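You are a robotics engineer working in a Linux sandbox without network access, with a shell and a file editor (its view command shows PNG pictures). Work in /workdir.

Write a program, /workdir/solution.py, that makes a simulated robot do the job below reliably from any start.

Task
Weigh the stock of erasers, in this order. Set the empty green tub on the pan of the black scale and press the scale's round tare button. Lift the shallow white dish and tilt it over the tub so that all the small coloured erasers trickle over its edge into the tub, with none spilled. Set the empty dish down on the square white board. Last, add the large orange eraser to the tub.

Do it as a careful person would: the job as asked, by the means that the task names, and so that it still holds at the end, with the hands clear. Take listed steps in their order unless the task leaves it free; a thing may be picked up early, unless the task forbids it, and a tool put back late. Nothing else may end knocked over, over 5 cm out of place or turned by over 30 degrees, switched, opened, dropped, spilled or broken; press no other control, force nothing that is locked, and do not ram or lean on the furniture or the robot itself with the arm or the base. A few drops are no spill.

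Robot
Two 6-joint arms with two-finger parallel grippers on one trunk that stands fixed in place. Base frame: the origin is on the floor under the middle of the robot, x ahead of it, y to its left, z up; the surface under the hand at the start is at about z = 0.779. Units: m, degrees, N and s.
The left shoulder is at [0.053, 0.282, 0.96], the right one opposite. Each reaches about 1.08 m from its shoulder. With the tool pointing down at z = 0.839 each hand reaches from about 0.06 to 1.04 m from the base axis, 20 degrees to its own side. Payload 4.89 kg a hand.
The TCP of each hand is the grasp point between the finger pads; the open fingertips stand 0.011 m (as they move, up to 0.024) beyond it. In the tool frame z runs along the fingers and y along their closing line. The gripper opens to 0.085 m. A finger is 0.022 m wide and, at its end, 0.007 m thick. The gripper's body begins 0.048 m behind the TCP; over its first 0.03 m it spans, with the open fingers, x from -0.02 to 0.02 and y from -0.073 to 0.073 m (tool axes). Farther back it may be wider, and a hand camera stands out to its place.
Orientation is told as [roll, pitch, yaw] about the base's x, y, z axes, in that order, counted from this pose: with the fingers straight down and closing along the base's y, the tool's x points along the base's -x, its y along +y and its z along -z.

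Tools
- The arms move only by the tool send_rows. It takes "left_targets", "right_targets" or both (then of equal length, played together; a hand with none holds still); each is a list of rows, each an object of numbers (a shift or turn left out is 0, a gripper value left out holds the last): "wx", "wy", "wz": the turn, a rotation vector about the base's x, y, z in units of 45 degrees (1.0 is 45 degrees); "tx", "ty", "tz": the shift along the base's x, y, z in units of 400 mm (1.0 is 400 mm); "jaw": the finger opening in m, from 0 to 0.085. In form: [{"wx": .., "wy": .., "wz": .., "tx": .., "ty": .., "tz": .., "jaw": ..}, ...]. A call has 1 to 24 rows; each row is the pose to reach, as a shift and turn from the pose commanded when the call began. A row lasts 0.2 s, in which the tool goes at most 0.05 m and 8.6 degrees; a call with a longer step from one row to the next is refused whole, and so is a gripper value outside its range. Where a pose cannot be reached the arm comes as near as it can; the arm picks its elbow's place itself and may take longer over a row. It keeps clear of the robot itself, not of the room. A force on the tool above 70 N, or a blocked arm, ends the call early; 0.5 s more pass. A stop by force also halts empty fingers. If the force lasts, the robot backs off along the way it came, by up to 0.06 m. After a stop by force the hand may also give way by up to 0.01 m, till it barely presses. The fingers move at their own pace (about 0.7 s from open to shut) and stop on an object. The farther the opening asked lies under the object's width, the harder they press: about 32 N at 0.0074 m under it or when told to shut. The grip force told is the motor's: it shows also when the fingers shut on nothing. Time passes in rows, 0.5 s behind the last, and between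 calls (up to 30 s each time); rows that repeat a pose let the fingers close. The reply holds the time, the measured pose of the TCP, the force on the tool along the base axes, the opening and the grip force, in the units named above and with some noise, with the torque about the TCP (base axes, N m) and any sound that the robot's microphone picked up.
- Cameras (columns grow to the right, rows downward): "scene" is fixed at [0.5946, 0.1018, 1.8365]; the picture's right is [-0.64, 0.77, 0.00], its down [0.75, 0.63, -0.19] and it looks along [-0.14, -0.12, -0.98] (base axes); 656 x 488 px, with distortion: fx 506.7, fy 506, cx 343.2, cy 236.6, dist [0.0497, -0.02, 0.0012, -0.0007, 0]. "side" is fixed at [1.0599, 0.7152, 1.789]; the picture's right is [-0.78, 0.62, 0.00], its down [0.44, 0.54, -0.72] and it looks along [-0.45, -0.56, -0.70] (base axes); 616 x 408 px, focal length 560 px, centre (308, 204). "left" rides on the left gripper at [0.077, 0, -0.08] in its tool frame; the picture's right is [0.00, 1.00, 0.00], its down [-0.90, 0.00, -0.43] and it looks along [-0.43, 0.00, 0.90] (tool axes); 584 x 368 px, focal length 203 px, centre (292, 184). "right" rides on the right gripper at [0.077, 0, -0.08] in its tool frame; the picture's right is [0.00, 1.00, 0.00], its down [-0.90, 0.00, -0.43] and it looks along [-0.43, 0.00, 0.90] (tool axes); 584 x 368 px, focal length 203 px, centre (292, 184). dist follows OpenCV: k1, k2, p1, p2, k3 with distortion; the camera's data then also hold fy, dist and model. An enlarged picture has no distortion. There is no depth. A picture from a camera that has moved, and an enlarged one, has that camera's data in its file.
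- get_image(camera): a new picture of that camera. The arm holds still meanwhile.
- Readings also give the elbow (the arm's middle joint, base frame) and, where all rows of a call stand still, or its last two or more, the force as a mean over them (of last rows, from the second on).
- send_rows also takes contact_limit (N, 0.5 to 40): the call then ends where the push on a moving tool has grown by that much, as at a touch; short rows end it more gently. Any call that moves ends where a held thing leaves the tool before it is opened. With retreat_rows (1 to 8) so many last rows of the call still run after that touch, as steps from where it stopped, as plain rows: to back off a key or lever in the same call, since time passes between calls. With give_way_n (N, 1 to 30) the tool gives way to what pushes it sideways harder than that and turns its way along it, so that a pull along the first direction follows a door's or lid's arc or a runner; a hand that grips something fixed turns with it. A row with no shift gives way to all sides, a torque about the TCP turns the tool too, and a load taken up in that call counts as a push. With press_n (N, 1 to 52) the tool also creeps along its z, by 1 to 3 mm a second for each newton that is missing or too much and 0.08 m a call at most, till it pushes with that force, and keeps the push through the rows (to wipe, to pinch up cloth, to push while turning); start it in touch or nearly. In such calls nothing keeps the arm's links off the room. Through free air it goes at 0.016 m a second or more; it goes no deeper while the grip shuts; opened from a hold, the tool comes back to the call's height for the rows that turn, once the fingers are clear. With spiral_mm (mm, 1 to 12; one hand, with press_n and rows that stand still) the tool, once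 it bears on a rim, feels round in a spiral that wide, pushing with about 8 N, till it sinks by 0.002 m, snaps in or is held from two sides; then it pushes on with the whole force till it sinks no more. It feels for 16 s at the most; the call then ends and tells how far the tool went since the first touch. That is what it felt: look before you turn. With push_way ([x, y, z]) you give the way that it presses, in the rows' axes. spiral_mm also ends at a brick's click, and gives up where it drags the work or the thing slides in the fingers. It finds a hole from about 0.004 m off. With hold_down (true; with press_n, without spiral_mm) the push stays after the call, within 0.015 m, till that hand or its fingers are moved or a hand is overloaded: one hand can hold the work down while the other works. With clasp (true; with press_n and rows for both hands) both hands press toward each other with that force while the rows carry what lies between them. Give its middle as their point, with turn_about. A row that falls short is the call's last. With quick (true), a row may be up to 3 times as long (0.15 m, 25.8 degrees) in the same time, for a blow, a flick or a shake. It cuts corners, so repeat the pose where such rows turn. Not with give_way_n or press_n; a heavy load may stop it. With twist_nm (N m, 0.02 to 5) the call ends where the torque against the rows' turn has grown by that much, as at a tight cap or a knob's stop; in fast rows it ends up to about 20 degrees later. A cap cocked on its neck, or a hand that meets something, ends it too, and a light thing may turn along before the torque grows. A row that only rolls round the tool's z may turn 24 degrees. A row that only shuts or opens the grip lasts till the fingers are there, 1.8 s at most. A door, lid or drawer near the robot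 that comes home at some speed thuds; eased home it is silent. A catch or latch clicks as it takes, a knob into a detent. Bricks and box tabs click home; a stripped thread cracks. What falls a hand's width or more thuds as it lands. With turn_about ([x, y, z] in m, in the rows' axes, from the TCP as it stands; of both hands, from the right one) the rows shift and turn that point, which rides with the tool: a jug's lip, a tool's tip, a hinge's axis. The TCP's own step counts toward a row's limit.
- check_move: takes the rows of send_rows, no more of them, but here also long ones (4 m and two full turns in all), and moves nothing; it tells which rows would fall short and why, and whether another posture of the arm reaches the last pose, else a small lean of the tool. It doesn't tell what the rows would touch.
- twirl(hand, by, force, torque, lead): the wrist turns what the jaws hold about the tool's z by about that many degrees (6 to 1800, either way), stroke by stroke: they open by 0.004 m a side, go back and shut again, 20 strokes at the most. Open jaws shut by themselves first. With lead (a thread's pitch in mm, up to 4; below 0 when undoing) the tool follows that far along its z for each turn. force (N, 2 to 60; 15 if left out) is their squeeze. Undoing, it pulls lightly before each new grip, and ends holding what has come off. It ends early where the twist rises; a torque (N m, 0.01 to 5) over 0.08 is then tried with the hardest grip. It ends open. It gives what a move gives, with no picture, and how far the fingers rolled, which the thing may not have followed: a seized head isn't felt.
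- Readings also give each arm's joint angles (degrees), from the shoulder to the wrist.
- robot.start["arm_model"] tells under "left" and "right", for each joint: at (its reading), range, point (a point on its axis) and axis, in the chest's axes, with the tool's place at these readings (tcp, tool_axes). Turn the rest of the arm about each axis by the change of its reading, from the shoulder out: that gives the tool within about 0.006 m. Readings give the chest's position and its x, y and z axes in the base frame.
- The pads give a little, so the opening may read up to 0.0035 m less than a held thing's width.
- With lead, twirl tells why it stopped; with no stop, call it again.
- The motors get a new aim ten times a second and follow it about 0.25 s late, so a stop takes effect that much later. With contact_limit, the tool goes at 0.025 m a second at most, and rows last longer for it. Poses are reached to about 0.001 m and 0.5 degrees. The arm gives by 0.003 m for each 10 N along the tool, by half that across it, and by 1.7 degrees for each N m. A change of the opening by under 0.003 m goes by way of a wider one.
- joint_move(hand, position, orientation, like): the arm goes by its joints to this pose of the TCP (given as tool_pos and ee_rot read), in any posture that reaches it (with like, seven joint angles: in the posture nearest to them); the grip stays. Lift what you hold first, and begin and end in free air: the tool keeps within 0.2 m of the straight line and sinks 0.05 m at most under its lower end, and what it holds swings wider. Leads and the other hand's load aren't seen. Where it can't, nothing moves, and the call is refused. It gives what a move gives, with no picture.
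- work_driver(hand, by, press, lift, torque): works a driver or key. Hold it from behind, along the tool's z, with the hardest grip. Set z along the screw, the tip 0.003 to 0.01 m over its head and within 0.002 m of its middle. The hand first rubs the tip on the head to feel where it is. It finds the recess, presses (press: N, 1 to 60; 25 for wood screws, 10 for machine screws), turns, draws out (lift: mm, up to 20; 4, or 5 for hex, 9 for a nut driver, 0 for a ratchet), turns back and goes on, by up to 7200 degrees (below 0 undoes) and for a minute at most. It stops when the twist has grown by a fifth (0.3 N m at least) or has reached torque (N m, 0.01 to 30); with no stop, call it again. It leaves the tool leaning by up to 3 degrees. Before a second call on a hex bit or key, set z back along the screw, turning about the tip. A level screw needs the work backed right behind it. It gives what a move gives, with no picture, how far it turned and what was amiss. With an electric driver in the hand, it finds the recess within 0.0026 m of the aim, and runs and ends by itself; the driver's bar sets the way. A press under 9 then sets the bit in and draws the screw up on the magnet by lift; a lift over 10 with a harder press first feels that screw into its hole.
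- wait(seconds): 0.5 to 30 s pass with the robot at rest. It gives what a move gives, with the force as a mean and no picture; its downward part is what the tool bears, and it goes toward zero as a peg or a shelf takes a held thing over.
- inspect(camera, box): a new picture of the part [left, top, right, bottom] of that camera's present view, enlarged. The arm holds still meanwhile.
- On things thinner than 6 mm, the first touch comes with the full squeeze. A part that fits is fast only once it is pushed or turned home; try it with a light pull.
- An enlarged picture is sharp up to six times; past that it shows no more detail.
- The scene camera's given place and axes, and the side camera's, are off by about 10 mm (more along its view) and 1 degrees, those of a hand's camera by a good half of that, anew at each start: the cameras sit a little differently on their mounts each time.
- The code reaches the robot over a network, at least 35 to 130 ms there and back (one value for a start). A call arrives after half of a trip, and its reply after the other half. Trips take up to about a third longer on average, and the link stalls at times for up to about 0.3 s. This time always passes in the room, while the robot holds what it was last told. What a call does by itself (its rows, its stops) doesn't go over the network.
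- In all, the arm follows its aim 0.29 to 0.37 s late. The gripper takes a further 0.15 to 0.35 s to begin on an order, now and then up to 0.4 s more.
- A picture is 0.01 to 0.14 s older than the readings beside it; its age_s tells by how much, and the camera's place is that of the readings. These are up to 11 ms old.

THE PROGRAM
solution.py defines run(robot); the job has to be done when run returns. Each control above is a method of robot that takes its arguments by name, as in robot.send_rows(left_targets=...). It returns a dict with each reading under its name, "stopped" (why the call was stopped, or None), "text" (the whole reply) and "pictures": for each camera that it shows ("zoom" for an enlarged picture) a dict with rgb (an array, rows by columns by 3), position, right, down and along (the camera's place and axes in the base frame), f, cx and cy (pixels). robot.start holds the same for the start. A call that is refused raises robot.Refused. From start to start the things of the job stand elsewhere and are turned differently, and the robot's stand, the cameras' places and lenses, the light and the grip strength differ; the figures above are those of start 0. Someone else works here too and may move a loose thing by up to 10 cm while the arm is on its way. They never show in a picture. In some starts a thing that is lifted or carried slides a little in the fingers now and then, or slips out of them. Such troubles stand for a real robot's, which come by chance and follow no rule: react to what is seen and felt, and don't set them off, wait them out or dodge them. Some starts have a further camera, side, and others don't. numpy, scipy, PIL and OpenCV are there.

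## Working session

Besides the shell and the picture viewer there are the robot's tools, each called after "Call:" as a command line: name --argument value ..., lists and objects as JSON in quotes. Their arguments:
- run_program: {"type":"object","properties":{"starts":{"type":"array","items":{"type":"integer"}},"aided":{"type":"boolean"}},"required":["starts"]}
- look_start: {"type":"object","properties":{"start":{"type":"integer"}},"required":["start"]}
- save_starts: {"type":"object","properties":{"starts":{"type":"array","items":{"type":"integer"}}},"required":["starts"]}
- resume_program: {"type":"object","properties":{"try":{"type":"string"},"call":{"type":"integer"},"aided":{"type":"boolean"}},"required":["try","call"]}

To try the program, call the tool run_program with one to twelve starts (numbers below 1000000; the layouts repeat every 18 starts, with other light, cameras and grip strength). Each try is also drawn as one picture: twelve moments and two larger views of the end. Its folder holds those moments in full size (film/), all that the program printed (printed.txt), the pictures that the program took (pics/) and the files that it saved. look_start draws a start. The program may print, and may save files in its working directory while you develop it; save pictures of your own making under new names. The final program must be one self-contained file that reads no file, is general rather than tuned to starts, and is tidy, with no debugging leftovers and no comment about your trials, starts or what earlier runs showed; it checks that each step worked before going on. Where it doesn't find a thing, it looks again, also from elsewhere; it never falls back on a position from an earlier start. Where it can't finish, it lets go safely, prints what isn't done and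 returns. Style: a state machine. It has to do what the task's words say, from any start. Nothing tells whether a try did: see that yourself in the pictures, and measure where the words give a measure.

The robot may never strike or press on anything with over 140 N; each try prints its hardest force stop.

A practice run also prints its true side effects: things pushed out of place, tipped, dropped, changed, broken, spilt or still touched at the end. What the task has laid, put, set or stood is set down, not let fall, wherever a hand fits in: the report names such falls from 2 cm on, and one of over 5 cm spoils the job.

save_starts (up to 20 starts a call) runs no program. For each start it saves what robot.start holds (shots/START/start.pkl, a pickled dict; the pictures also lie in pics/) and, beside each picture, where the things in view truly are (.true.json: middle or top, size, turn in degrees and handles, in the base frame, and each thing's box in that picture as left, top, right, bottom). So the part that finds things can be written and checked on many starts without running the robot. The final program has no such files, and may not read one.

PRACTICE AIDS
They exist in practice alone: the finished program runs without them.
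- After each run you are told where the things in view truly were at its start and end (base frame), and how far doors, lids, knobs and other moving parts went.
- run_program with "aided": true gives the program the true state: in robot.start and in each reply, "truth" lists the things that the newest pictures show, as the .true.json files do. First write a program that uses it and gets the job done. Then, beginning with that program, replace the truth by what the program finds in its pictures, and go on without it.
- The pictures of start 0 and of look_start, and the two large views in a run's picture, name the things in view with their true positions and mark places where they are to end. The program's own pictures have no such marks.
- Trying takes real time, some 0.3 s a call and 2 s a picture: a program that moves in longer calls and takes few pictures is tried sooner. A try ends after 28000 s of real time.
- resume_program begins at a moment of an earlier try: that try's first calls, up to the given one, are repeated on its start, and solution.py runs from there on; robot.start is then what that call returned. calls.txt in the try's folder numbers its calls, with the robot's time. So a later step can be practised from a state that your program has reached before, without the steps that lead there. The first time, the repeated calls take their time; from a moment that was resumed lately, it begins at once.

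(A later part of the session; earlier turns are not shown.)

```bash
cd /workdir && cat src/a_head.py src/f_arm.py src/g_work.py src/h_job.py | head -c 29000
```

```text
"""Weigh the stock of erasers: tub on the scale, tare, pour the dish, put it away, add the large eraser.

The left arm does the work and sees with its hand camera; the right arm stays out of the way.
Lengths are in metres and angles in degrees, in the base frame unless a name says otherwise.
"""
from collections import Counter
from dataclasses import dataclass
from enum import Enum, auto
from functools import cache, partial
from itertools import chain, product
from typing import Callable

import cv2
import numpy as np
from scipy import ndimage
from scipy.optimize import least_squares
from scipy.spatial import cKDTree
from scipy.spatial.transform import Rotation

UP = np.array([0.0, 0.0, 1.0])
FINGERS_DOWN = np.diag([-1.0, 1.0, -1.0])


# ---------------------------------------------------------------- geometry

def turn(vector):
    """The rotation matrix of a rotation vector."""
    return Rotation.from_rotvec(vector, degrees=True).as_matrix()


def turn_between(start, end):
    return Rotation.from_matrix(end @ start.T).as_rotvec(degrees=True)


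def heading(angle):
    return np.array([np.cos(np.radians(angle)), np.sin(np.radians(angle)), 0.0])


def bearing(vector):
    return np.degrees(np.arctan2(vector[1], vector[0]))


def wrap(angle, period=360):
    return (angle + period / 2) % period - period / 2


@dataclass(frozen=True)
class Pose:
    """A place and a set of axes (as columns)."""
    at: np.ndarray
    axes: np.ndarray

    @staticmethod
    def level(at, yaw=0.0):
        return Pose(np.array(at, float), turn(UP * yaw))

    @staticmethod
    def tool(at, yaw=0.0, lean=0.0):
        """Fingers down, turned by yaw; a positive lean swings them toward the camera's side."""
        return Pose(np.array(at, float), turn(UP * yaw) @ turn([0, lean, 0]) @ FINGERS_DOWN)

    def __matmul__(self, other):
        return Pose(self.at + self.axes @ other.at, self.axes @ other.axes)

    def __add__(self, shift):
        return Pose(self.at + shift, self.axes)

    def inverse(self):
        return Pose(-self.axes.T @ self.at, self.axes.T)

    def place(self, points):
        return np.asarray(points) @ self.axes.T + self.at

    def nudged(self, step):
        """Shifted by step[:3] and turned by step[3:], both in its own axes."""
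        return self @ Pose(np.array(step[:3], float), turn(step[3:]))

    def at_height(self, height):
        return Pose(np.array([*self.at[:2], height]), self.axes)

    def facing(self, yaw):
        """Turned end for end, if that brings its x nearer to this heading."""
        return self if abs(wrap(self.yaw - yaw)) <= 90 else self.nudged([0, 0, 0, 0, 0, 180])

    @property
    def height(self):
        return self.at[2]

    @property
    def yaw(self):
        return bearing(self.axes[:, 0])

    @property
    def tilt(self):
        return np.degrees(np.arccos(np.clip(self.axes[2, 2], -1, 1)))


def close_to(pose, other, shift, angle):
    return np.linalg.norm(pose.at - other.at) < shift and np.linalg.norm(turn_between(pose.axes, other.axes)) < angle


def outline(length, width, radius, middle=(0, 0, 0), spacing=0.004):
    """Points and outward normals along a rounded rectangle whose length lies along x."""
    points, normals = [], []
    for quarter in range(4):
        out, on = heading(90 * quarter), heading(90 * quarter + 90)
        reach, half = (length / 2, width / 2) if quarter % 2 == 0 else (width / 2, length / 2)
        for along in np.linspace(radius - half, half - radius, max(2, round(2 * half / spacing))):
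            points.append(out * reach + on * along)
            normals.append(out)
        for angle in (22.5, 45, 67.5):
            normals.append(heading(90 * quarter + angle))
            points.append(out * (reach - radius) + on * (half - radius) + normals[-1] * radius)
    return np.array(points) + middle, np.array(normals)


def block(low, high):
    return np.array(list(product(*zip(low, high))), float)


def filled(size, spacing=0.003):
    """Points all through a box whose origin is in the middle of its top."""
    steps = [np.linspace(-side / 2, side / 2, round(side / spacing) + 1) for side in size]
    return np.stack(np.meshgrid(*steps), -1).reshape(-1, 3) - UP * size[2] / 2


def fingertip(opening):
    """How far the fingertips stand beyond the TCP: they swing on an arc as they shut."""
    link = 0.057
    return 0.024 - link + np.sqrt(link ** 2 - (opening / 2 - 0.005) ** 2)


def gripper_parts(opening):
    """The corners of convex pieces that together cover the gripper, in the tool frame."""
    tip, gap = fingertip(opening), opening / 2
    pad = block((-0.011, gap, tip - 0.038), (0.011, gap + 0.008, tip))
    joint = np.r_[block((-0.014, gap, tip - 0.038), (0.014, gap + 0.012, tip - 0.033)),
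                  block((-0.02, gap, tip - 0.058), (0.02, gap + 0.031, tip - 0.046))]
    link = np.r_[joint[8:], block((-0.02, 0.005, -0.095), (0.02, 0.07, -0.08))]
    finger = [pad, joint, link]
    palm = block((-0.034, -0.04, -0.14), (0.034, 0.04, -0.062))
    return finger + [part * [1, -1, 1] for part in finger] + [palm]


@cache
def hand_points(opening):
    """Points all over the gripper and its camera, in the tool frame."""
    camera = block((0.034, -0.018, -0.11), (0.1, 0.018, -0.072))
    plug = block((-0.055, -0.018, -0.15), (-0.034, 0.018, -0.11))
    shares = np.linspace(0, 0.5, 5)[:, None, None, None]
    points = [(part[:, None] * shares + part * (1 - shares)).reshape(-1, 3)
              for part in gripper_parts(opening) + [camera, plug]]
    return np.unique(np.round(np.concatenate(points) / 0.003), axis=0) * 0.003


# ---------------------------------------------------------------- the arm

WRIST = np.array([0, 0, -0.234])    # in the tool frame
EASY_REACH = 0.875                  # of the wrist from the shoulder


class Setback(Exception):
    """A step has not worked; the state machine decides how to go on."""


class Dropped(Setback):
    """The fingers do not hold what they should."""


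def tilt_and_yaw(axes):
    """A tool's orientation as a yaw and then a tilt about x and y; blending these keeps the wrist unwound."""
    tilt = Rotation.align_vectors([axes[:, 2]], [-UP])[0].as_rotvec(degrees=True)
    return np.r_[tilt[:2], bearing((turn(-tilt) @ axes @ FINGERS_DOWN)[:, 0])]


def line(start, end, step, swing=7.0):
    """Poses from start to end, at most step metres and swing degrees apart."""
    first, last = tilt_and_yaw(start.axes), tilt_and_yaw(end.axes)
    count = int(np.ceil(max(np.linalg.norm(end.at - start.at) / step, np.linalg.norm(last - first) / swing, 1)))
    angles = np.linspace(first, last, count + 1)[1:]
    places = np.linspace(start.at, end.at, count + 1)[1:]
    return [Pose(at, turn([x, y, 0]) @ turn(UP * yaw) @ FINGERS_DOWN) for at, (x, y, yaw) in zip(places, angles)]


class Arm:
    def __init__(self, robot, hand):
        self.robot, self.hand, self.reply = robot, hand, robot.start
        self.shoulder = np.add(robot.start["arm_model"][hand]["point"][0], robot.start["chest position"])

    @property
    def pose(self):
        axes = Rotation.from_euler("xyz", self.reply[self.hand + "_ee_rot"], degrees=True).as_matrix() @ FINGERS_DOWN
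        return Pose(np.array(self.reply[self.hand + "_tool_pos"], float), axes)

    @property
    def opening(self):
        return self.reply[self.hand + "_grip_width"]

    def targets(self, start, poses, jaw=None):
        steps = [np.r_[(pose.at - start.at) / 0.4, turn_between(start.axes, pose.axes) / 45] for pose in poses]
        rows = [dict(zip(("tx", "ty", "tz", "wx", "wy", "wz"), step.tolist())) for step in steps]
        return {self.hand + "_targets": rows if jaw is None else [dict(row, jaw=float(jaw)) for row in rows]}

    def play(self, poses, jaw=None, contact_limit=None):
        """Run through the poses and come to rest; tells whether a touch ended the move early."""
        poses = [self.pose, *poses, poses[-1], poses[-1]]
        options = {"contact_limit": contact_limit} if contact_limit else {}
        for first in range(0, len(poses) - 1, 24):
            self.reply = self.robot.send_rows(**self.targets(poses[first], poses[first + 1:first + 25], jaw), **options)
            stopped = self.reply["stopped"]
            if stopped and "left the tool" in stopped:
                raise Dropped("it slipped out of the fingers")
            if stopped and not contact_limit:
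                raise Setback("the arm was stopped: " + stopped)
            if stopped:
                return True
        if not close_to(self.pose, poses[-1], 0.008, 4):
            raise Setback("the arm fell short of its aim")
        return False

    def route(self, goals, step, swing=7.0):
        return [pose for start, end in zip([self.pose, *goals], goals) for pose in line(start, end, step, swing)]

    def move(self, *goals, step=0.025, jaw=None):
        self.play(self.route(goals, step), jaw)

    def feel(self, goal, step=0.0015, force=3):
        """Creep toward the goal; tells whether something was touched on the way."""
        return self.play(self.route([goal], step), contact_limit=force)

    def set_jaw(self, opening):
        self.play([self.pose], jaw=opening)

    def drawn_in(self, hand):
        """The hand, shifted toward the shoulder if the arm would have to stretch for it."""
        stretch = hand.place(WRIST) - self.shoulder
        excess = np.hypot(*stretch[:2]) - np.sqrt(EASY_REACH ** 2 - stretch[2] ** 2)
        return hand + heading(bearing(stretch)) * -max(excess, 0)

    def reaches(self, goals):
        check = self.robot.check_move(**self.targets(self.pose, self.route(goals, 0.3, 60)))
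        return "every row is in reach" in check["text"]


# ---------------------------------------------------------------- seeing and handling things

ROUGH_DESK_HEIGHT = 0.77
TRAVEL_HEIGHT = 0.2         # of the empty hand over the desk
CARRY_HEIGHT = 0.021        # of a held thing over what it crosses
LOWEST_LEAN = 57            # of a hand that sets something down
WIDE_OPEN = 0.085
SEARCH_STANDS = [Pose.tool([x, y, 1.08], yaw) for x, y, yaw in
                 ((0.8, 0.2, 0), (0.55, 0.2, -45), (0.55, -0.1, -45), (0.75, -0.1, 0))]


class Workplace:
    """What is known of the desk, and the skills that the steps of the job share."""

    def __init__(self, robot):
        self.robot, self.arm = robot, Arm(robot, "left")
        self.mount, self.gains = np.zeros(6), np.ones(3)
        self.desk = ROUGH_DESK_HEIGHT
        self.scale = self.board = self.tray = self.clutter = None
        self.places = {}            # where each loose thing was last seen at rest
        self.homes = {}             # where it stood when the hand first came for it
        self.failures = Counter()   # how often each grip has been tried in vain
        self.tub_is_empty = True
        self.held = self.grip = self.in_hand = None

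    def picture(self):
        return self.robot.get_image(camera="left")["pictures"]["left"], self.arm.pose, self.arm.opening

    def look(self):
        view = View(*self.picture(), self.mount, self.gains)
        if self.held is None:
            self.clutter.carve(view)
        return view

    def raised(self, hand):
        """The hand lifted over everything on the desk, within easy reach, and set upright there if it leans far."""
        *tilt, yaw = tilt_and_yaw(hand.axes)
        lifted = hand.at_height(max(hand.height, self.desk + TRAVEL_HEIGHT))
        return self.arm.drawn_in(lifted if np.hypot(*tilt) < 38 else Pose.tool(lifted.at, yaw))

    def way_to(self, goal):
        return [self.raised(self.arm.pose), self.raised(goal), goal]

    def travel(self, goal, jaw=WIDE_OPEN):
        if close_to(goal, self.arm.pose, 0.045, 15):
            self.arm.move(goal, jaw=jaw)
            return
        rise, *onward = self.way_to(goal)
        if rise.height > self.arm.pose.height + 0.003:
            self.arm.move(rise)
        self.arm.move(*onward, step=0.035, jaw=jaw)

    def visit(self, stands):
        """A view from each of the stands that is within reach."""
        for stand in map(self.arm.drawn_in, stands):
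            if self.arm.reaches(self.way_to(stand)):
                self.travel(stand)
                yield self.look()

    def stands_over(self, point, height=TRAVEL_HEIGHT):
        """Hand poses from which the camera looks down on the point, from three sides."""
        outward = bearing(point - self.arm.shoulder)
        lean, beyond = (-15, -0.02) if np.linalg.norm((point - self.arm.shoulder)[:2]) > 0.8 else (0, 0.04)
        return [Pose.tool(point + heading(yaw) * beyond, yaw, lean).at_height(self.desk + height)
                for yaw in (outward, outward - 50, outward + 50)]

    def stands_by_tray(self):
        """Hand poses from which the camera looks in under the tray's end."""
        ends = [self.tray.place([TRAY_SIZE[0] / 2 + 0.04, side, 0.08]) for side in (0.02, -0.03)] if self.tray else []
        return [Pose.tool(end, wrap(self.tray.yaw + 180), -25) for end in ends]

    def lies_by_tray(self, thing, pose):
        """Whether the thing lies on the desk close to the tray's end, or under it."""
        return bool(self.tray and pose.height < self.board.height
                    and inside(self.tray, TRAY_SIZE, pose.place(thing.body), margin=0.03).any())

    def way_out(self, thing, pose, margin=0.014):
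        """The shift along the desk that brings the thing out from under the tray, and so far from it."""
        if not self.lies_by_tray(thing, pose):
            return np.zeros(3)
        clearance = self.tray.inverse().place(pose.place(thing.body))[:, 0].min() - TRAY_SIZE[0] / 2
        return self.tray.axes[:, 0] * max(0, margin - clearance)

    def floor_under(self, points, margin=0.0):
        """The height of the highest surface under or within the margin of the points."""
        slabs = ((self.scale, SCALE_SIZE), (self.board, BOARD_SIZE))
        return max([self.desk] + [slab.height for slab, size in slabs if inside(slab, size, points, margin).any()])

    def spot(self, thing, view):
        """The thing's pose at rest, if this view shows it."""
        known = self.places.get(thing)
        if thing is THE_TUB:
            pose = find_tub(view, self.scale.height)
        elif thing is THE_ERASER:
            for place, body in ((self.tray, TRAY_BODY), (self.places.get(THE_TUB), TUB_BODY)):
                if place:
                    view.cover(place.place(body), margin=1)
            pose = find_eraser(view, self.desk, known) or find_eraser(view, self.scale.height, None)
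        else:
            pose = known and find_dish(view, self.desk, known.at)
            pose = pose or (find_full_dish(view, self.desk) if self.tub_is_empty else None)
        if pose is None:
            return None
        eye, rest = view.camera.at, self.floor_under(pose.at) + thing.size[2]
        if thing is THE_ERASER or (abs(pose.height - rest) < 0.012 and pose.tilt < 6):
            pose = Pose.level(eye + (pose.at - eye) * (rest - eye[2]) / (pose.height - eye[2]), pose.yaw)
            pose = fit([view], thing.shape, pose, LEVEL, reach=3).pose
        elif thing is THE_DISH:
            pose = fit([view], DISH, pose, 3 * ANY_TILT, reach=3).pose
        if known and np.linalg.norm(pose.at - known.at) > 0.03:
            self.failures.clear()
        self.places[thing] = pose.facing(known.yaw) if known and thing.ends_alike else pose
        return self.places[thing]

    def search(self, thing):
        """Look for the thing from over its last place, then from all round the desk; returns the view that shows it."""
        over = self.stands_over(self.places[thing].at) if thing in self.places else []
        for view in self.visit(over + (self.stands_by_tray() if thing is THE_ERASER else []) + SEARCH_STANDS):
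            if self.spot(thing, view):
                return view
        raise Setback(f"the {thing.name} is nowhere to be seen")

    def locate(self, thing):
        """The thing's pose, as seen from here or else from elsewhere."""
        if not self.spot(thing, self.look()):
            self.search(thing)
        return self.places[thing]

    def choose_grip(self, thing, pose, grips):
        """The grip within reach that twists the wrist least and keeps best clear of what stands round the thing."""
        others = [place.place(np.concatenate([other.body * [1, 1, share] for share in (0.3, 0.6, 1)]))
                  for other, place in self.places.items() if other is not thing]
        obstacles, out = self.clutter.around(thing, pose, others), self.way_out(thing, pose)

        def cost(grip):
            hand = pose @ grip.hand
            twist = wrap(tilt_and_yaw(hand.axes)[2] - bearing(pose.at - self.arm.shoulder))
            kin = [other for other in self.failures if close_to(other.hand, grip.hand, 0.02, 45)]
            blame = self.failures[grip] + sum(self.failures[other] for other in kin)
            crowded = max(crowding(obstacles, hand + shift, grip.opening) for shift in (0, out))
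            return grip.cost + (twist / 45) ** 2 + 3 * blame + grip.shyness * crowded

        for grip in sorted(grips, key=cost):
            if self.arm.reaches(self.way_to(pose @ grip.hover) + [pose @ grip.hand]):
                return grip
        raise Setback(f"the {thing.name} is out of reach")

    def line_up(self, thing, grips):
        """Hover over the thing till it stays where it was seen; returns the grip to take it with."""
        pose = self.places.get(thing) or self.locate(thing)
        for _ in range(5):
            grip = self.choose_grip(thing, pose, grips)
            self.travel(pose @ grip.hover, grip.opening)
            planned, pose = pose, self.locate(thing)
            if close_to(pose, planned, 0.008, 8):
                return grip
        raise Setback(f"the {thing.name} does not stay where it was seen")

    def take(self, thing, grips):
        """Grip the thing, lift it a little and see how it sits. Near the tray, whose pencils lie loose, creep."""
        grip = self.line_up(thing, grips)
        pose = self.places[thing]
        self.homes.setdefault(thing, pose)
        entry, hand, out = pose @ grip.entry, pose @ grip.hand, self.way_out(thing, pose)
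        pace = 0.0006 if self.lies_by_tray(thing, pose) else 0.004
        self.travel(entry, grip.opening)
        self.failures[grip] += 1
        blocked = self.arm.feel(hand, step=pace, force=4) and self.arm.pose.height > hand.height + 0.004
        if not blocked:
            self.arm.set_jaw(grip.squeeze)
        if blocked or not grip.holds(self.arm.opening):
            self.arm.set_jaw(grip.opening)
            self.arm.move(entry, step=pace)
            raise Setback(f"the fingers did not get hold of the {thing.name}")
        self.held, self.grip, self.in_hand = thing, grip, grip.hand.inverse()
        self.failures.clear()
        if out.any():
            self.arm.feel(self.arm.pose + out + UP * 0.0015, step=pace, force=6)
            self.places[thing] += out
        self.arm.move(self.arm.pose + UP * CARRY_HEIGHT, step=2 * pace)
        self.gauge()

    def gauge(self):
        """Measure how the held thing sits between the fingers; returns the view, with the thing covered."""
        view = self.look()
        if not self.grip.holds(self.arm.opening):
            raise Dropped(f"the fingers are {self.arm.opening:.4f} apart, so the {self.held.name} is not held right")
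        closing, swivel = np.abs(self.grip.hand.axes[:, 1]), self.grip.swivel
        freedom = np.r_[0.01 - 0.009 * closing, 0.5 + swivel * closing * 2 / 3]
        slides = product((0, -0.01, 0.01), (0,), (0, -0.01, 0.01), (0,), (0, -swivel, swivel), (0,))
        guesses = [self.arm.pose.nudged(slide) @ self.in_hand for slide in slides]
        pose = (best_fit([view], self.held.shape, guesses[:1], freedom, reach=8, seen=0.3, agree=0.93)
                or best_fit([view], self.held.shape, guesses, freedom, reach=10, seen=0.3, agree=0.85))
        if pose is not None:
            self.in_hand = self.arm.pose.inverse() @ pose
        view.cover(self.held_pose.place(self.held.body))
        return view

    def follow_tub(self, view):
        """Update the tub's place from a view that shows only part of it; tells whether it was seen."""
        tub = self.places[THE_TUB]
        guesses = [tub + [x, y, 0] for x, y in product(np.arange(-0.09, 0.1, 0.03), repeat=2)]
        pose = (best_fit([view], TUB, [tub], SLIGHTLY, reach=8, seen=0.15, agree=0.8)
                or best_fit([view], TUB, guesses, np.maximum(LEVEL, SLIGHTLY), reach=30, seen=0.3, agree=0.85))
        if pose is not None and not close_to(pose, tub, 0.007, 5):
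            self.places[THE_TUB] = pose.at_height(tub.height).facing(tub.yaw)
        return pose is not None

    @property
    def held_pose(self):
        return self.arm.pose @ self.in_hand

    def hand_for(self, pose):
        return pose @ self.in_hand.inverse()

    def carry(self, *poses, step=0.02):
        self.arm.move(*[self.hand_for(pose) for pose in poses], step=step)

    def easy_turn(self, goal):
        """The goal, or the goal turned end for end, whichever twists the wrist less."""
        def twist(pose):
            yaw = tilt_and_yaw(self.hand_for(pose).axes)[2]
            return abs(yaw - tilt_and_yaw(self.arm.pose.axes)[2]) + 2 * abs(yaw + 15)
        return min(goal, goal.facing(goal.yaw + 180), key=twist)

    def touchdown(self, goal):
        """The held thing as it meets the goal: level, unless it has sagged more than the hand can make up for."""
        pose = goal.nudged([0, 0, 0, 0, max(0, 180 - self.hand_for(goal).tilt - LOWEST_LEAN), 0])
        return pose + UP * (goal.place(self.held.body)[:, 2].min() - pose.place(self.held.body)[:, 2].min())

    def set_down(self, goal):
        """Carry the held thing over the goal, lower it till it is felt to stand, and let go."""
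        over = self.touchdown(goal) + UP * CARRY_HEIGHT
        crossed = self.floor_under(np.linspace(self.held_pose.at, goal.at), margin=self.held.size[0] / 2)
        height = max(self.held_pose.height, over.height + max(0, crossed - self.floor_under(goal.at)))
        self.carry(self.held_pose.at_height(height), over.at_height(height), over)
        self.gauge()
        self.carry(self.touchdown(goal) + UP * 0.01, step=0.008)
        if not self.arm.feel(self.hand_for(self.touchdown(goal) + UP * -0.015)):
            raise Setback(f"nothing is felt under the {self.held.name}")
        self.let_go(self.grip.opening)

    def let_go(self, opening):
        """Open the fingers and draw them up and clear."""
        thing, self.held = self.held, None
        rest = self.floor_under(self.held_pose.at) + thing.size[2]
        self.places[thing] = Pose.level(self.held_pose.at, self.held_pose.yaw).at_height(rest)
        self.arm.set_jaw(opening)
        self.arm.move(self.arm.pose + UP * 0.075, step=0.015)


# ---------------------------------------------------------------- the job

class State(Enum):
    PARK = auto()
    SURVEY = auto()
    PLACE_TUB = auto()
    TARE = auto()
    TAKE_DISH = auto()
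    POUR = auto()
    RETURN_DISH = auto()
    PUT_DISH = auto()
    CHECK_TUB = auto()
    ADD_ERASER = auto()
    CHECK_DISH = auto()
    DONE = auto()


class Step(Enum):
    TUB = "set the tub on the scale"
    TARE = "tare the scale"
    POUR = "pour the small erasers into the tub"
    DISH = "set the dish on the board"
    ERASER = "add the large eraser"


MOST_VISITS = 8
SURVEY_STANDS = [Pose.tool([0.6, 0.1, 1.02]), Pose.tool([0.6, 0.1, 1.02], 70), Pose.tool([0.62, 0.1, 1.0], 0, -25),
                 Pose.tool([0.6, 0.1, 1.02], -70), Pose.tool([0.62, 0.1, 1.0], -80, 35),
                 Pose.tool([0.5, 0.05, 1.0], -90), Pose.tool([0.7, -0.08, 1.08], -20)]
PARKING_WAY = [Pose.tool([0.35, -0.55, 1.2]), Pose.tool([0.3, -0.7, 1.2])]
PAN_TOLERANCE = 0.018
LARGE_ERASER_AREA = 0.0008  # more orange than the small orange eraser can show


class Job(Workplace):
    """One method for each state; it returns the next state or raises a Setback."""

    def __init__(self, robot):
        super().__init__(robot)
        self.idle_arm = Arm(robot, "right")
        self.dish_is_full = True
        self.visits = Counter()
        self.done = set()
        self.spots = []         # for the empty dish
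        self.colours = set()    # of the small erasers

    @property
    def pan(self):
        """The tub's pose in the middle of the pan: lengthwise across the arm's reach, as the dish will pour."""
        middle = self.scale.place(PAN_MIDDLE)
        return Pose.level(middle + UP * TUB_SIZE[2], bearing(middle - self.arm.shoulder) + 97)

    def tub_is_on_pan(self):
        tub = self.places[THE_TUB].facing(self.pan.yaw)
        return close_to(tub, self.pan, PAN_TOLERANCE, 12 if self.dish_is_full else 90)

    def dish_is_home(self):
        home = self.homes.get(THE_DISH, self.places[THE_DISH])
        return close_to(self.places[THE_DISH].facing(home.yaw), home, 0.02, 10)

    def dish_is_on_board(self):
        dish = self.places[THE_DISH]
        return dish.tilt < 1 and inside(self.board, BOARD_SIZE, dish.place(DISH_BODY)).all()

    def park(self):
        self.idle_arm.move(*PARKING_WAY, step=0.04)
        return State.SURVEY

    def survey(self):
        """Calibrate the hand camera and find everything, from other stands each time."""
        shift = np.array([0.04, -0.03, 0.02]) * wrap(self.visits[State.SURVEY] - 1, 3)
        shots = []
        for stand in SURVEY_STANDS:
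            if self.arm.reaches(self.way_to(stand + shift)):
                self.travel(stand + shift)
                shots.append(self.picture())
        views = [View(*shot) for shot in shots]
        self.gains = white_balance(views)
        self.mount, marks = mount_correction(views, (SURVEY_STANDS[0] + shift).at_height(self.desk + 0.01).at)
        if not marks:
            raise Setback("the hand camera can't be calibrated")
        views = [View(*shot, self.mount, self.gains) for shot in shots]
        scale = find_scale(views, self.desk + SCALE_SIZE[2] / 2)
        board = scale and find_board(views, scale.height - SCALE_SIZE[2])
        if board is None:
            raise Setback("the scale or the board is not to be seen")
        self.scale, self.board, self.desk = scale, board, scale.height - SCALE_SIZE[2]
        tray = find_tray(views, board)
        self.tray = tray and tray.facing(bearing(scale.at - tray.at))
        slabs = [(scale, SCALE_SIZE), (board, np.r_[BOARD_SIZE[:2], board.height - self.desk]), (tray, TRAY_SIZE)]
        self.clutter = Clutter(views, self.desk, [(slab, size) for slab, size in slabs if slab])
        for thing in (THE_TUB, THE_DISH, THE_ERASER):
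            any(self.spot(thing, view) for view in reversed(views))
        return State.PLACE_TUB

    def place_tub(self):
        self.done -= {Step.TUB, Step.TARE} if self.tub_is_empty else {Step.TUB}
        self.take(THE_TUB, TUB_GRIPS)
        if np.linalg.norm(self.held_pose.at - self.pan.at) > 0.15:
            over_board = Pose.level(self.board.at + UP * (TUB_SIZE[2] + CARRY_HEIGHT), self.held_pose.yaw)
            self.carry(self.held_pose.at_height(over_board.height), over_board)
        self.set_down(self.easy_turn(self.pan))
        self.locate(THE_TUB)
        if not self.tub_is_on_pan():
            raise Setback("the tub does not stand in the middle of the pan")
        self.done.add(Step.TUB)
        if self.tub_is_empty:
            return State.TARE
        return State.TAKE_DISH if self.dish_is_full else State.CHECK_TUB

    def over_button(self, rise):
        return Pose.tool(self.scale.place(BUTTON_TOP) + UP * (fingertip(0) + rise), wrap(self.scale.yaw, 180))

    def press_button(self):
        """Press till the button bottoms out, which also tells the scale's exact height; tells whether it clicked."""
        self.travel(self.over_button(0.085), jaw=0.0)
        if self.arm.feel(self.over_button(0.008), step=0.005):
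            raise Setback("something is in the way of the tare button")
        touched = self.arm.feel(self.over_button(-0.008), force=4 + self.visits[State.TARE])
        clicked = "click" in self.arm.reply["text"]
        if touched and clicked:
            self.scale = self.scale.at_height(self.arm.pose.height - fingertip(0) - BUTTON_PRESSED)
            self.desk = self.scale.height - SCALE_SIZE[2]
        self.arm.move(self.over_button(0.085))
        return clicked

    def tare(self):
        self.travel(self.over_button(0.085), jaw=0.0)
        view = self.look()
        if not self.follow_tub(view):
            self.search(THE_TUB)
        if not self.tub_is_on_pan():
            return State.PLACE_TUB
        view.cover(self.places[THE_TUB].place(TUB_BODY))
        scale = best_fit([view], SCALE, [self.scale], LEVEL, reach=5, seen=0.3, agree=0.5)
        if scale is None or not close_to(scale, self.scale, 0.012, 6):
            return State.SURVEY
    
```

```bash
cd /workdir && sed -n '/def tare/,$p' src/h_job.py; cat dev_tail.py
```

```text
    def tare(self):
        self.travel(self.over_button(0.085), jaw=0.0)
        view = self.look()
        if not self.follow_tub(view):
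            self.search(THE_TUB)
        if not self.tub_is_on_pan():
            return State.PLACE_TUB
        view.cover(self.places[THE_TUB].place(TUB_BODY))
        scale = best_fit([view], SCALE, [self.scale], LEVEL, reach=5, seen=0.3, agree=0.5)
        if scale is None or not close_to(scale, self.scale, 0.012, 6):
            return State.SURVEY
        if Step.TARE in self.done and shows_zero(view, self.scale):
            return State.TAKE_DISH
        self.done.discard(Step.TARE)
        self.scale = fit([view], DISPLAY, self.scale, np.array([0.01, 0.01, 0, 0, 0, 0]), reach=4).pose
        clicked = self.press_button()
        zero = shows_zero(self.look(), self.scale)
        self.search(THE_TUB)
        if not self.tub_is_on_pan():
            return State.PLACE_TUB
        if not (clicked if zero is None else zero):
            raise Setback("the scale does not show zero")
        self.done.add(Step.TARE)
        return State.TAKE_DISH

    def take_dish(self):
        if not self.spots:
            views = self.visit(self.stands_over(self.board.at, height=0.28))
            self.spots = next(filter(None, (dish_spots(view, self.board, self.arm.shoulder) for view in views)), [])
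        if not self.spots:
            raise Setback("there is no room for the dish on the board")
        dish = self.places.get(THE_DISH) or self.locate(THE_DISH)
        self.places[THE_DISH] = dish.facing(bearing(dish.at - self.arm.shoulder) + 110)
        self.take(THE_DISH, POURING_GRIPS if self.dish_is_full else RIM_GRIPS)
        return State.POUR if self.dish_is_full else State.PUT_DISH

    def tilt_dish(self, tub, start, end, step):
        tilts = np.linspace(start, end, int(np.ceil(abs(end - start) / step)) + 1)
        hands = [self.hand_for(pouring(tub, tilt)) for tilt in tilts]
        self.arm.play(self.arm.route(hands[:1], 0.01) + hands[1:])

    def erasers_in_dish(self, view):
        within = view.shadow(self.held_pose.place(DISH_RIM[0] * 0.94))
        return {name for name, colour in SMALL_ERASER_COLOURS.items() if (view.tinted(*colour) & within).sum() > 200}

    def pour(self):
        """Tilt the dish by stages, and past the point where the erasers slide only if dish and tub sit right."""
        colours = self.erasers_in_dish(self.gauge())
        self.colours |= colours
        if not colours and not self.tub_is_empty:
            self.dish_is_full = False
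            return State.PUT_DISH
        tilt, tub = 0, self.places[THE_TUB].facing(self.pan.yaw)
        self.places[THE_TUB] = tub
        self.carry(self.held_pose.at_height(pouring(tub, 0).height + 0.005), step=0.012)
        self.carry(pouring(tub, 0).nudged([-0.04, 0, 0, 0, 0, 0]), pouring(tub, 0))
        for goal in (0, 36, 72):
            self.tilt_dish(tub, tilt, goal, 5)
            tilt, view = goal, self.gauge()
            secure = close_to(self.in_hand, self.grip.hand.inverse(), 0.014, 14)
            if not (secure and self.follow_tub(view) and close_to(self.places[THE_TUB], tub, 0.012, 8)):
                self.tilt_dish(tub, tilt, 0, 6)
                return State.RETURN_DISH
        steepest = 120 if self.tub_is_empty else 130
        self.tub_is_empty = False
        for goal in (88, 102, steepest):
            self.tilt_dish(tub, tilt, goal, 2)
            tilt = goal
            self.gauge()
        self.tilt_dish(tub, tilt, 0, 6)
        return State.POUR

    def return_dish(self):
        """Bring the full dish back to where it first stood, from the hand or from where it has come to lie."""
        if self.held is None:
            self.search(THE_DISH)
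            if not self.dish_is_home():
                self.take(THE_DISH, RIM_GRIPS)
        if self.held is not None:
            self.set_down(self.easy_turn(self.homes[THE_DISH]))
            self.locate(THE_DISH)
        if not self.dish_is_home():
            raise Setback("the dish does not stand where it stood at first")
        self.search(THE_TUB)
        if not self.tub_is_on_pan():
            return State.PLACE_TUB
        return State.TARE if self.tub_is_empty else State.TAKE_DISH

    def reaches_spot(self, spot):
        hand = self.hand_for(self.touchdown(spot))
        return self.arm.reaches([hand + UP * 0.08, hand + UP * -0.015, hand + UP * 0.08, self.raised(hand)])

    def put_dish(self):
        spot = next(filter(self.reaches_spot, self.spots[:200:4]), None)
        if spot is None:
            raise Setback("no bare part of the board is within reach")
        self.set_down(spot)
        self.locate(THE_DISH)
        if not self.dish_is_on_board():
            raise Setback("the dish does not stand wholly on the board")
        self.done.add(Step.DISH)
        return State.CHECK_TUB

    def check_tub(self):
        """See that the tub is on the pan and what lies in it."""
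        first = self.search(THE_TUB)
        if not self.tub_is_on_pan():
            return State.PLACE_TUB
        tub, seen = self.places[THE_TUB], set()
        for view in chain([first], self.visit(self.stands_over(tub.at)[1:])):
            seen |= {name for name, colour in SMALL_ERASER_COLOURS.items() if colour_area(view, tub, colour) > 0.00006}
            if seen >= self.colours:
                self.done.add(Step.POUR)
            if self.visits[State.ADD_ERASER] and colour_area(view, tub, ANY_ORANGE) > LARGE_ERASER_AREA:
                self.done.add(Step.ERASER)
            if Step.POUR in self.done and (Step.ERASER in self.done or not self.visits[State.ADD_ERASER]):
                break
        return State.CHECK_DISH if Step.ERASER in self.done else State.ADD_ERASER

    def in_tub(self, rise, shift=0.0):
        """The held eraser over the tub's floor, turned so that the fingers open along the tub."""
        tub = self.places[THE_TUB]
        yaw = tub.yaw + (90 if self.grip.width < ERASER_SIZE[0] else 0)
        return self.easy_turn(Pose.level(tub.place([shift, 0, rise + ERASER_SIZE[2] - TUB_SIZE[2]]), yaw))

    def lower_into_tub(self):
        """Feel down to the small erasers; where one stands high, try beside it before settling for its top."""
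        over = TUB_SIZE[2] + 0.01
        for shift, depth in ((0, 0.015), (0.016, 0.015), (-0.016, 0.015), (0, 0.002)):
            self.carry(self.in_tub(over, shift))
            self.arm.feel(self.hand_for(self.in_tub(0.013, shift)), step=0.0025)
            if self.held_pose.height < self.places[THE_TUB].height - depth:
                return
            self.carry(self.in_tub(over, shift))
        raise Setback("the hand does not fit into the tub")

    def take_eraser(self):
        """Where only an end of the eraser can be reached, draw it into the open and take it anew."""
        self.search(THE_ERASER)
        self.take(THE_ERASER, ERASER_GRIPS + DRAWING_GRIPS)
        if self.grip in DRAWING_GRIPS:
            eraser = self.places[THE_ERASER]
            self.set_down(eraser + self.way_out(THE_ERASER, eraser, margin=0.035))
            self.take(THE_ERASER, ERASER_GRIPS)

    def add_eraser(self):
        self.take_eraser()
        clear = TUB_SIZE[2] + 0.025
        lifted = self.hand_for(self.held_pose.at_height(self.in_tub(clear).height))
        self.arm.move(self.arm.drawn_in(lifted), step=0.015)
        for _ in range(4):
            planned = self.in_tub(clear)
            self.carry(planned)
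            if not self.follow_tub(self.gauge()):
                raise Setback("the tub is not under the hand")
            if close_to(self.in_tub(clear), planned, 0.008, 8):
                break
        self.lower_into_tub()
        self.let_go(self.grip.width + 0.009)
        return State.CHECK_TUB

    def check_dish(self):
        self.search(THE_DISH)
        if self.dish_is_on_board():
            return State.DONE
        self.done.discard(Step.DISH)
        return State.TAKE_DISH

    def put_back(self):
        self.set_down(self.places[self.held])

    def put_down_here(self):
        rest = self.floor_under(self.held_pose.at) + self.held.size[2]
        self.arm.feel(self.arm.pose + UP * (rest - 0.01 - self.held_pose.height), step=0.003)
        self.let_go(self.grip.opening)

    def free_hand(self, setback):
        """Put what the hand still holds back where it was taken, or failing that down where it is."""
        for way in (self.put_back, self.put_down_here, None):
            try:
                if self.held is None:
                    self.arm.move(self.raised(self.arm.pose))
                elif way is None or isinstance(setback, Dropped):
                    self.let_go(self.grip.opening)
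                else:
                    way()
                return
            except (Setback, self.robot.Refused) as further:
                setback = further

    def after_setback(self, state):
        if state in (State.TAKE_DISH, State.POUR, State.PUT_DISH):
            return State.RETURN_DISH if self.dish_is_full else State.TAKE_DISH
        return State.CHECK_TUB if state is State.ADD_ERASER else state

    def work(self):
        actions = {State.PARK: self.park, State.SURVEY: self.survey, State.PLACE_TUB: self.place_tub,
                   State.TARE: self.tare, State.TAKE_DISH: self.take_dish, State.POUR: self.pour,
                   State.RETURN_DISH: self.return_dish, State.PUT_DISH: self.put_dish, State.CHECK_TUB: self.check_tub,
                   State.ADD_ERASER: self.add_eraser, State.CHECK_DISH: self.check_dish}
        state = State.PARK
        while state is not State.DONE and self.visits[state] < MOST_VISITS:
            self.visits[state] += 1
            try:
                state = actions[state]()
            except (Setback, self.robot.Refused) as setback:
                print(f"{state.name}: {setback}")
                self.free_hand(setback)
                state = self.after_setback(state)
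        self.free_hand(None)
        missing = [step.value for step in Step if step not in self.done]
        print("Not done: " + "; ".join(missing) if missing else "Done.")


def run(robot):
    Job(robot).work()


# ---- development logging
import pickle as _pk, traceback as _tb, time as _tm
_LOG, _TXT, _JOB = [], [], [None]
def _say(*a):
    j = _JOB[0]
    _TXT.append("%6.1f " % (j.arm.reply.get("clock", 0) if j else 0) + " ".join(str(x) for x in a))
def _p(p):
    return None if p is None else "%s y%.0f t%.0f" % (np.round(p.at, 4).tolist(), p.yaw, p.tilt)
class _Robot:
    def __init__(s, r): s._r = r
    def __getattr__(s, n):
        a = getattr(s._r, n)
        if n not in ("get_image", "send_rows", "check_move", "inspect"): return a
        def call(**k):
            r = a(**k); j = _JOB[0]
            if n == "get_image":
                _LOG.append(dict(tag=j.tag, cam=k["camera"], pic=r["pictures"][k["camera"]], truth=r.get("truth", []), mount=j.mount, gains=j.gains, held=j.held and j.held.name, in_hand=j.held and (j.in_hand.at, j.in_hand.axes),
                                 last={x: v for x, v in j.arm.reply.items() if x not in ("pictures", "truth", "text", "arm_model")}))
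                _say("   pic", len(_LOG) - 1, *["%s %s y%s t%s;" % (t["name"][-6:], t.get("centre"), t.get("yaw"), t.get("tilt")) for t in r.get("truth", []) if t["name"] in ("small parts tub", "eraser dish", "eraser")])
            elif n == "send_rows":
                heard = [l for l in r["text"].split("\n") if "heard" in l]
                if r["stopped"] or heard: _say("   stop", (r["stopped"] or "")[:70], heard, r["left_tool_pos"], r["left_force"])
            elif "every row" not in r["text"]: _say("   check", r["text"][:160].replace("\n", " "))
            return r
        return call
def _wrap(name, show):
    f = getattr(Job, name)
    def g(self, *a, **k):
        if show is None: self.tag = name; _say("==", name)
        r = f(self, *a, **k)
        if show is not None: _say("  ", name, show(self, r, *a))
        return r
    setattr(Job, name, g)
for _s in State:
    if hasattr(Job, _s.name.lower()): _wrap(_s.name.lower(), None)
_wrap("spot", lambda s, r, t, v: (t.name, _p(r)))
_wrap("choose_grip", lambda s, r, t, p, g: (t.name, len(g), g.index(r), np.round(tilt_and_yaw((p @ r.hand).axes)).tolist()))
_wrap("gauge", lambda s, r: (_p(s.held_pose), "slide", np.round((s.in_hand.at - s.grip.hand.inverse().at) * 1000).tolist(), np.round(turn_between(s.grip.hand.inverse().axes, s.in_hand.axes)).tolist(), s.arm.opening))
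_wrap("follow_tub", lambda s, r, v: (r, _p(s.places[THE_TUB])))
_wrap("erasers_in_dish", lambda s, r, v: sorted(r))
_wrap("free_hand", lambda s, r, e: (repr(e),))
_ca = colour_area
def colour_area(v, t, c):
    r = _ca(v, t, c); _say("   area", c[0], round(r * 1e6)); return r
_dtw = shows_zero
def shows_zero(*a):
    r = _dtw(*a); _say("   display", r); return r
_mc = mount_correction
def mount_correction(*a):
    r = _mc(*a); _say("   mount", np.round(r[0], 4).tolist(), r[1]); return r
def run(robot):
    j = _JOB[0] = Job(_Robot(robot)); j.tag = ""
    try:
        j.work()
    except Exception:
        _say(_tb.format_exc()); print(_tb.format_exc()[-600:])
    finally:
        _say("scale", _p(j.scale), "board", _p(j.board), "visits", {k.name: v for k, v in j.visits.items() if v > 1})
        _pk.dump(_LOG, open("log.pkl", "wb")); open("log.txt", "w").write("\n".join(_TXT) + "\n")
```

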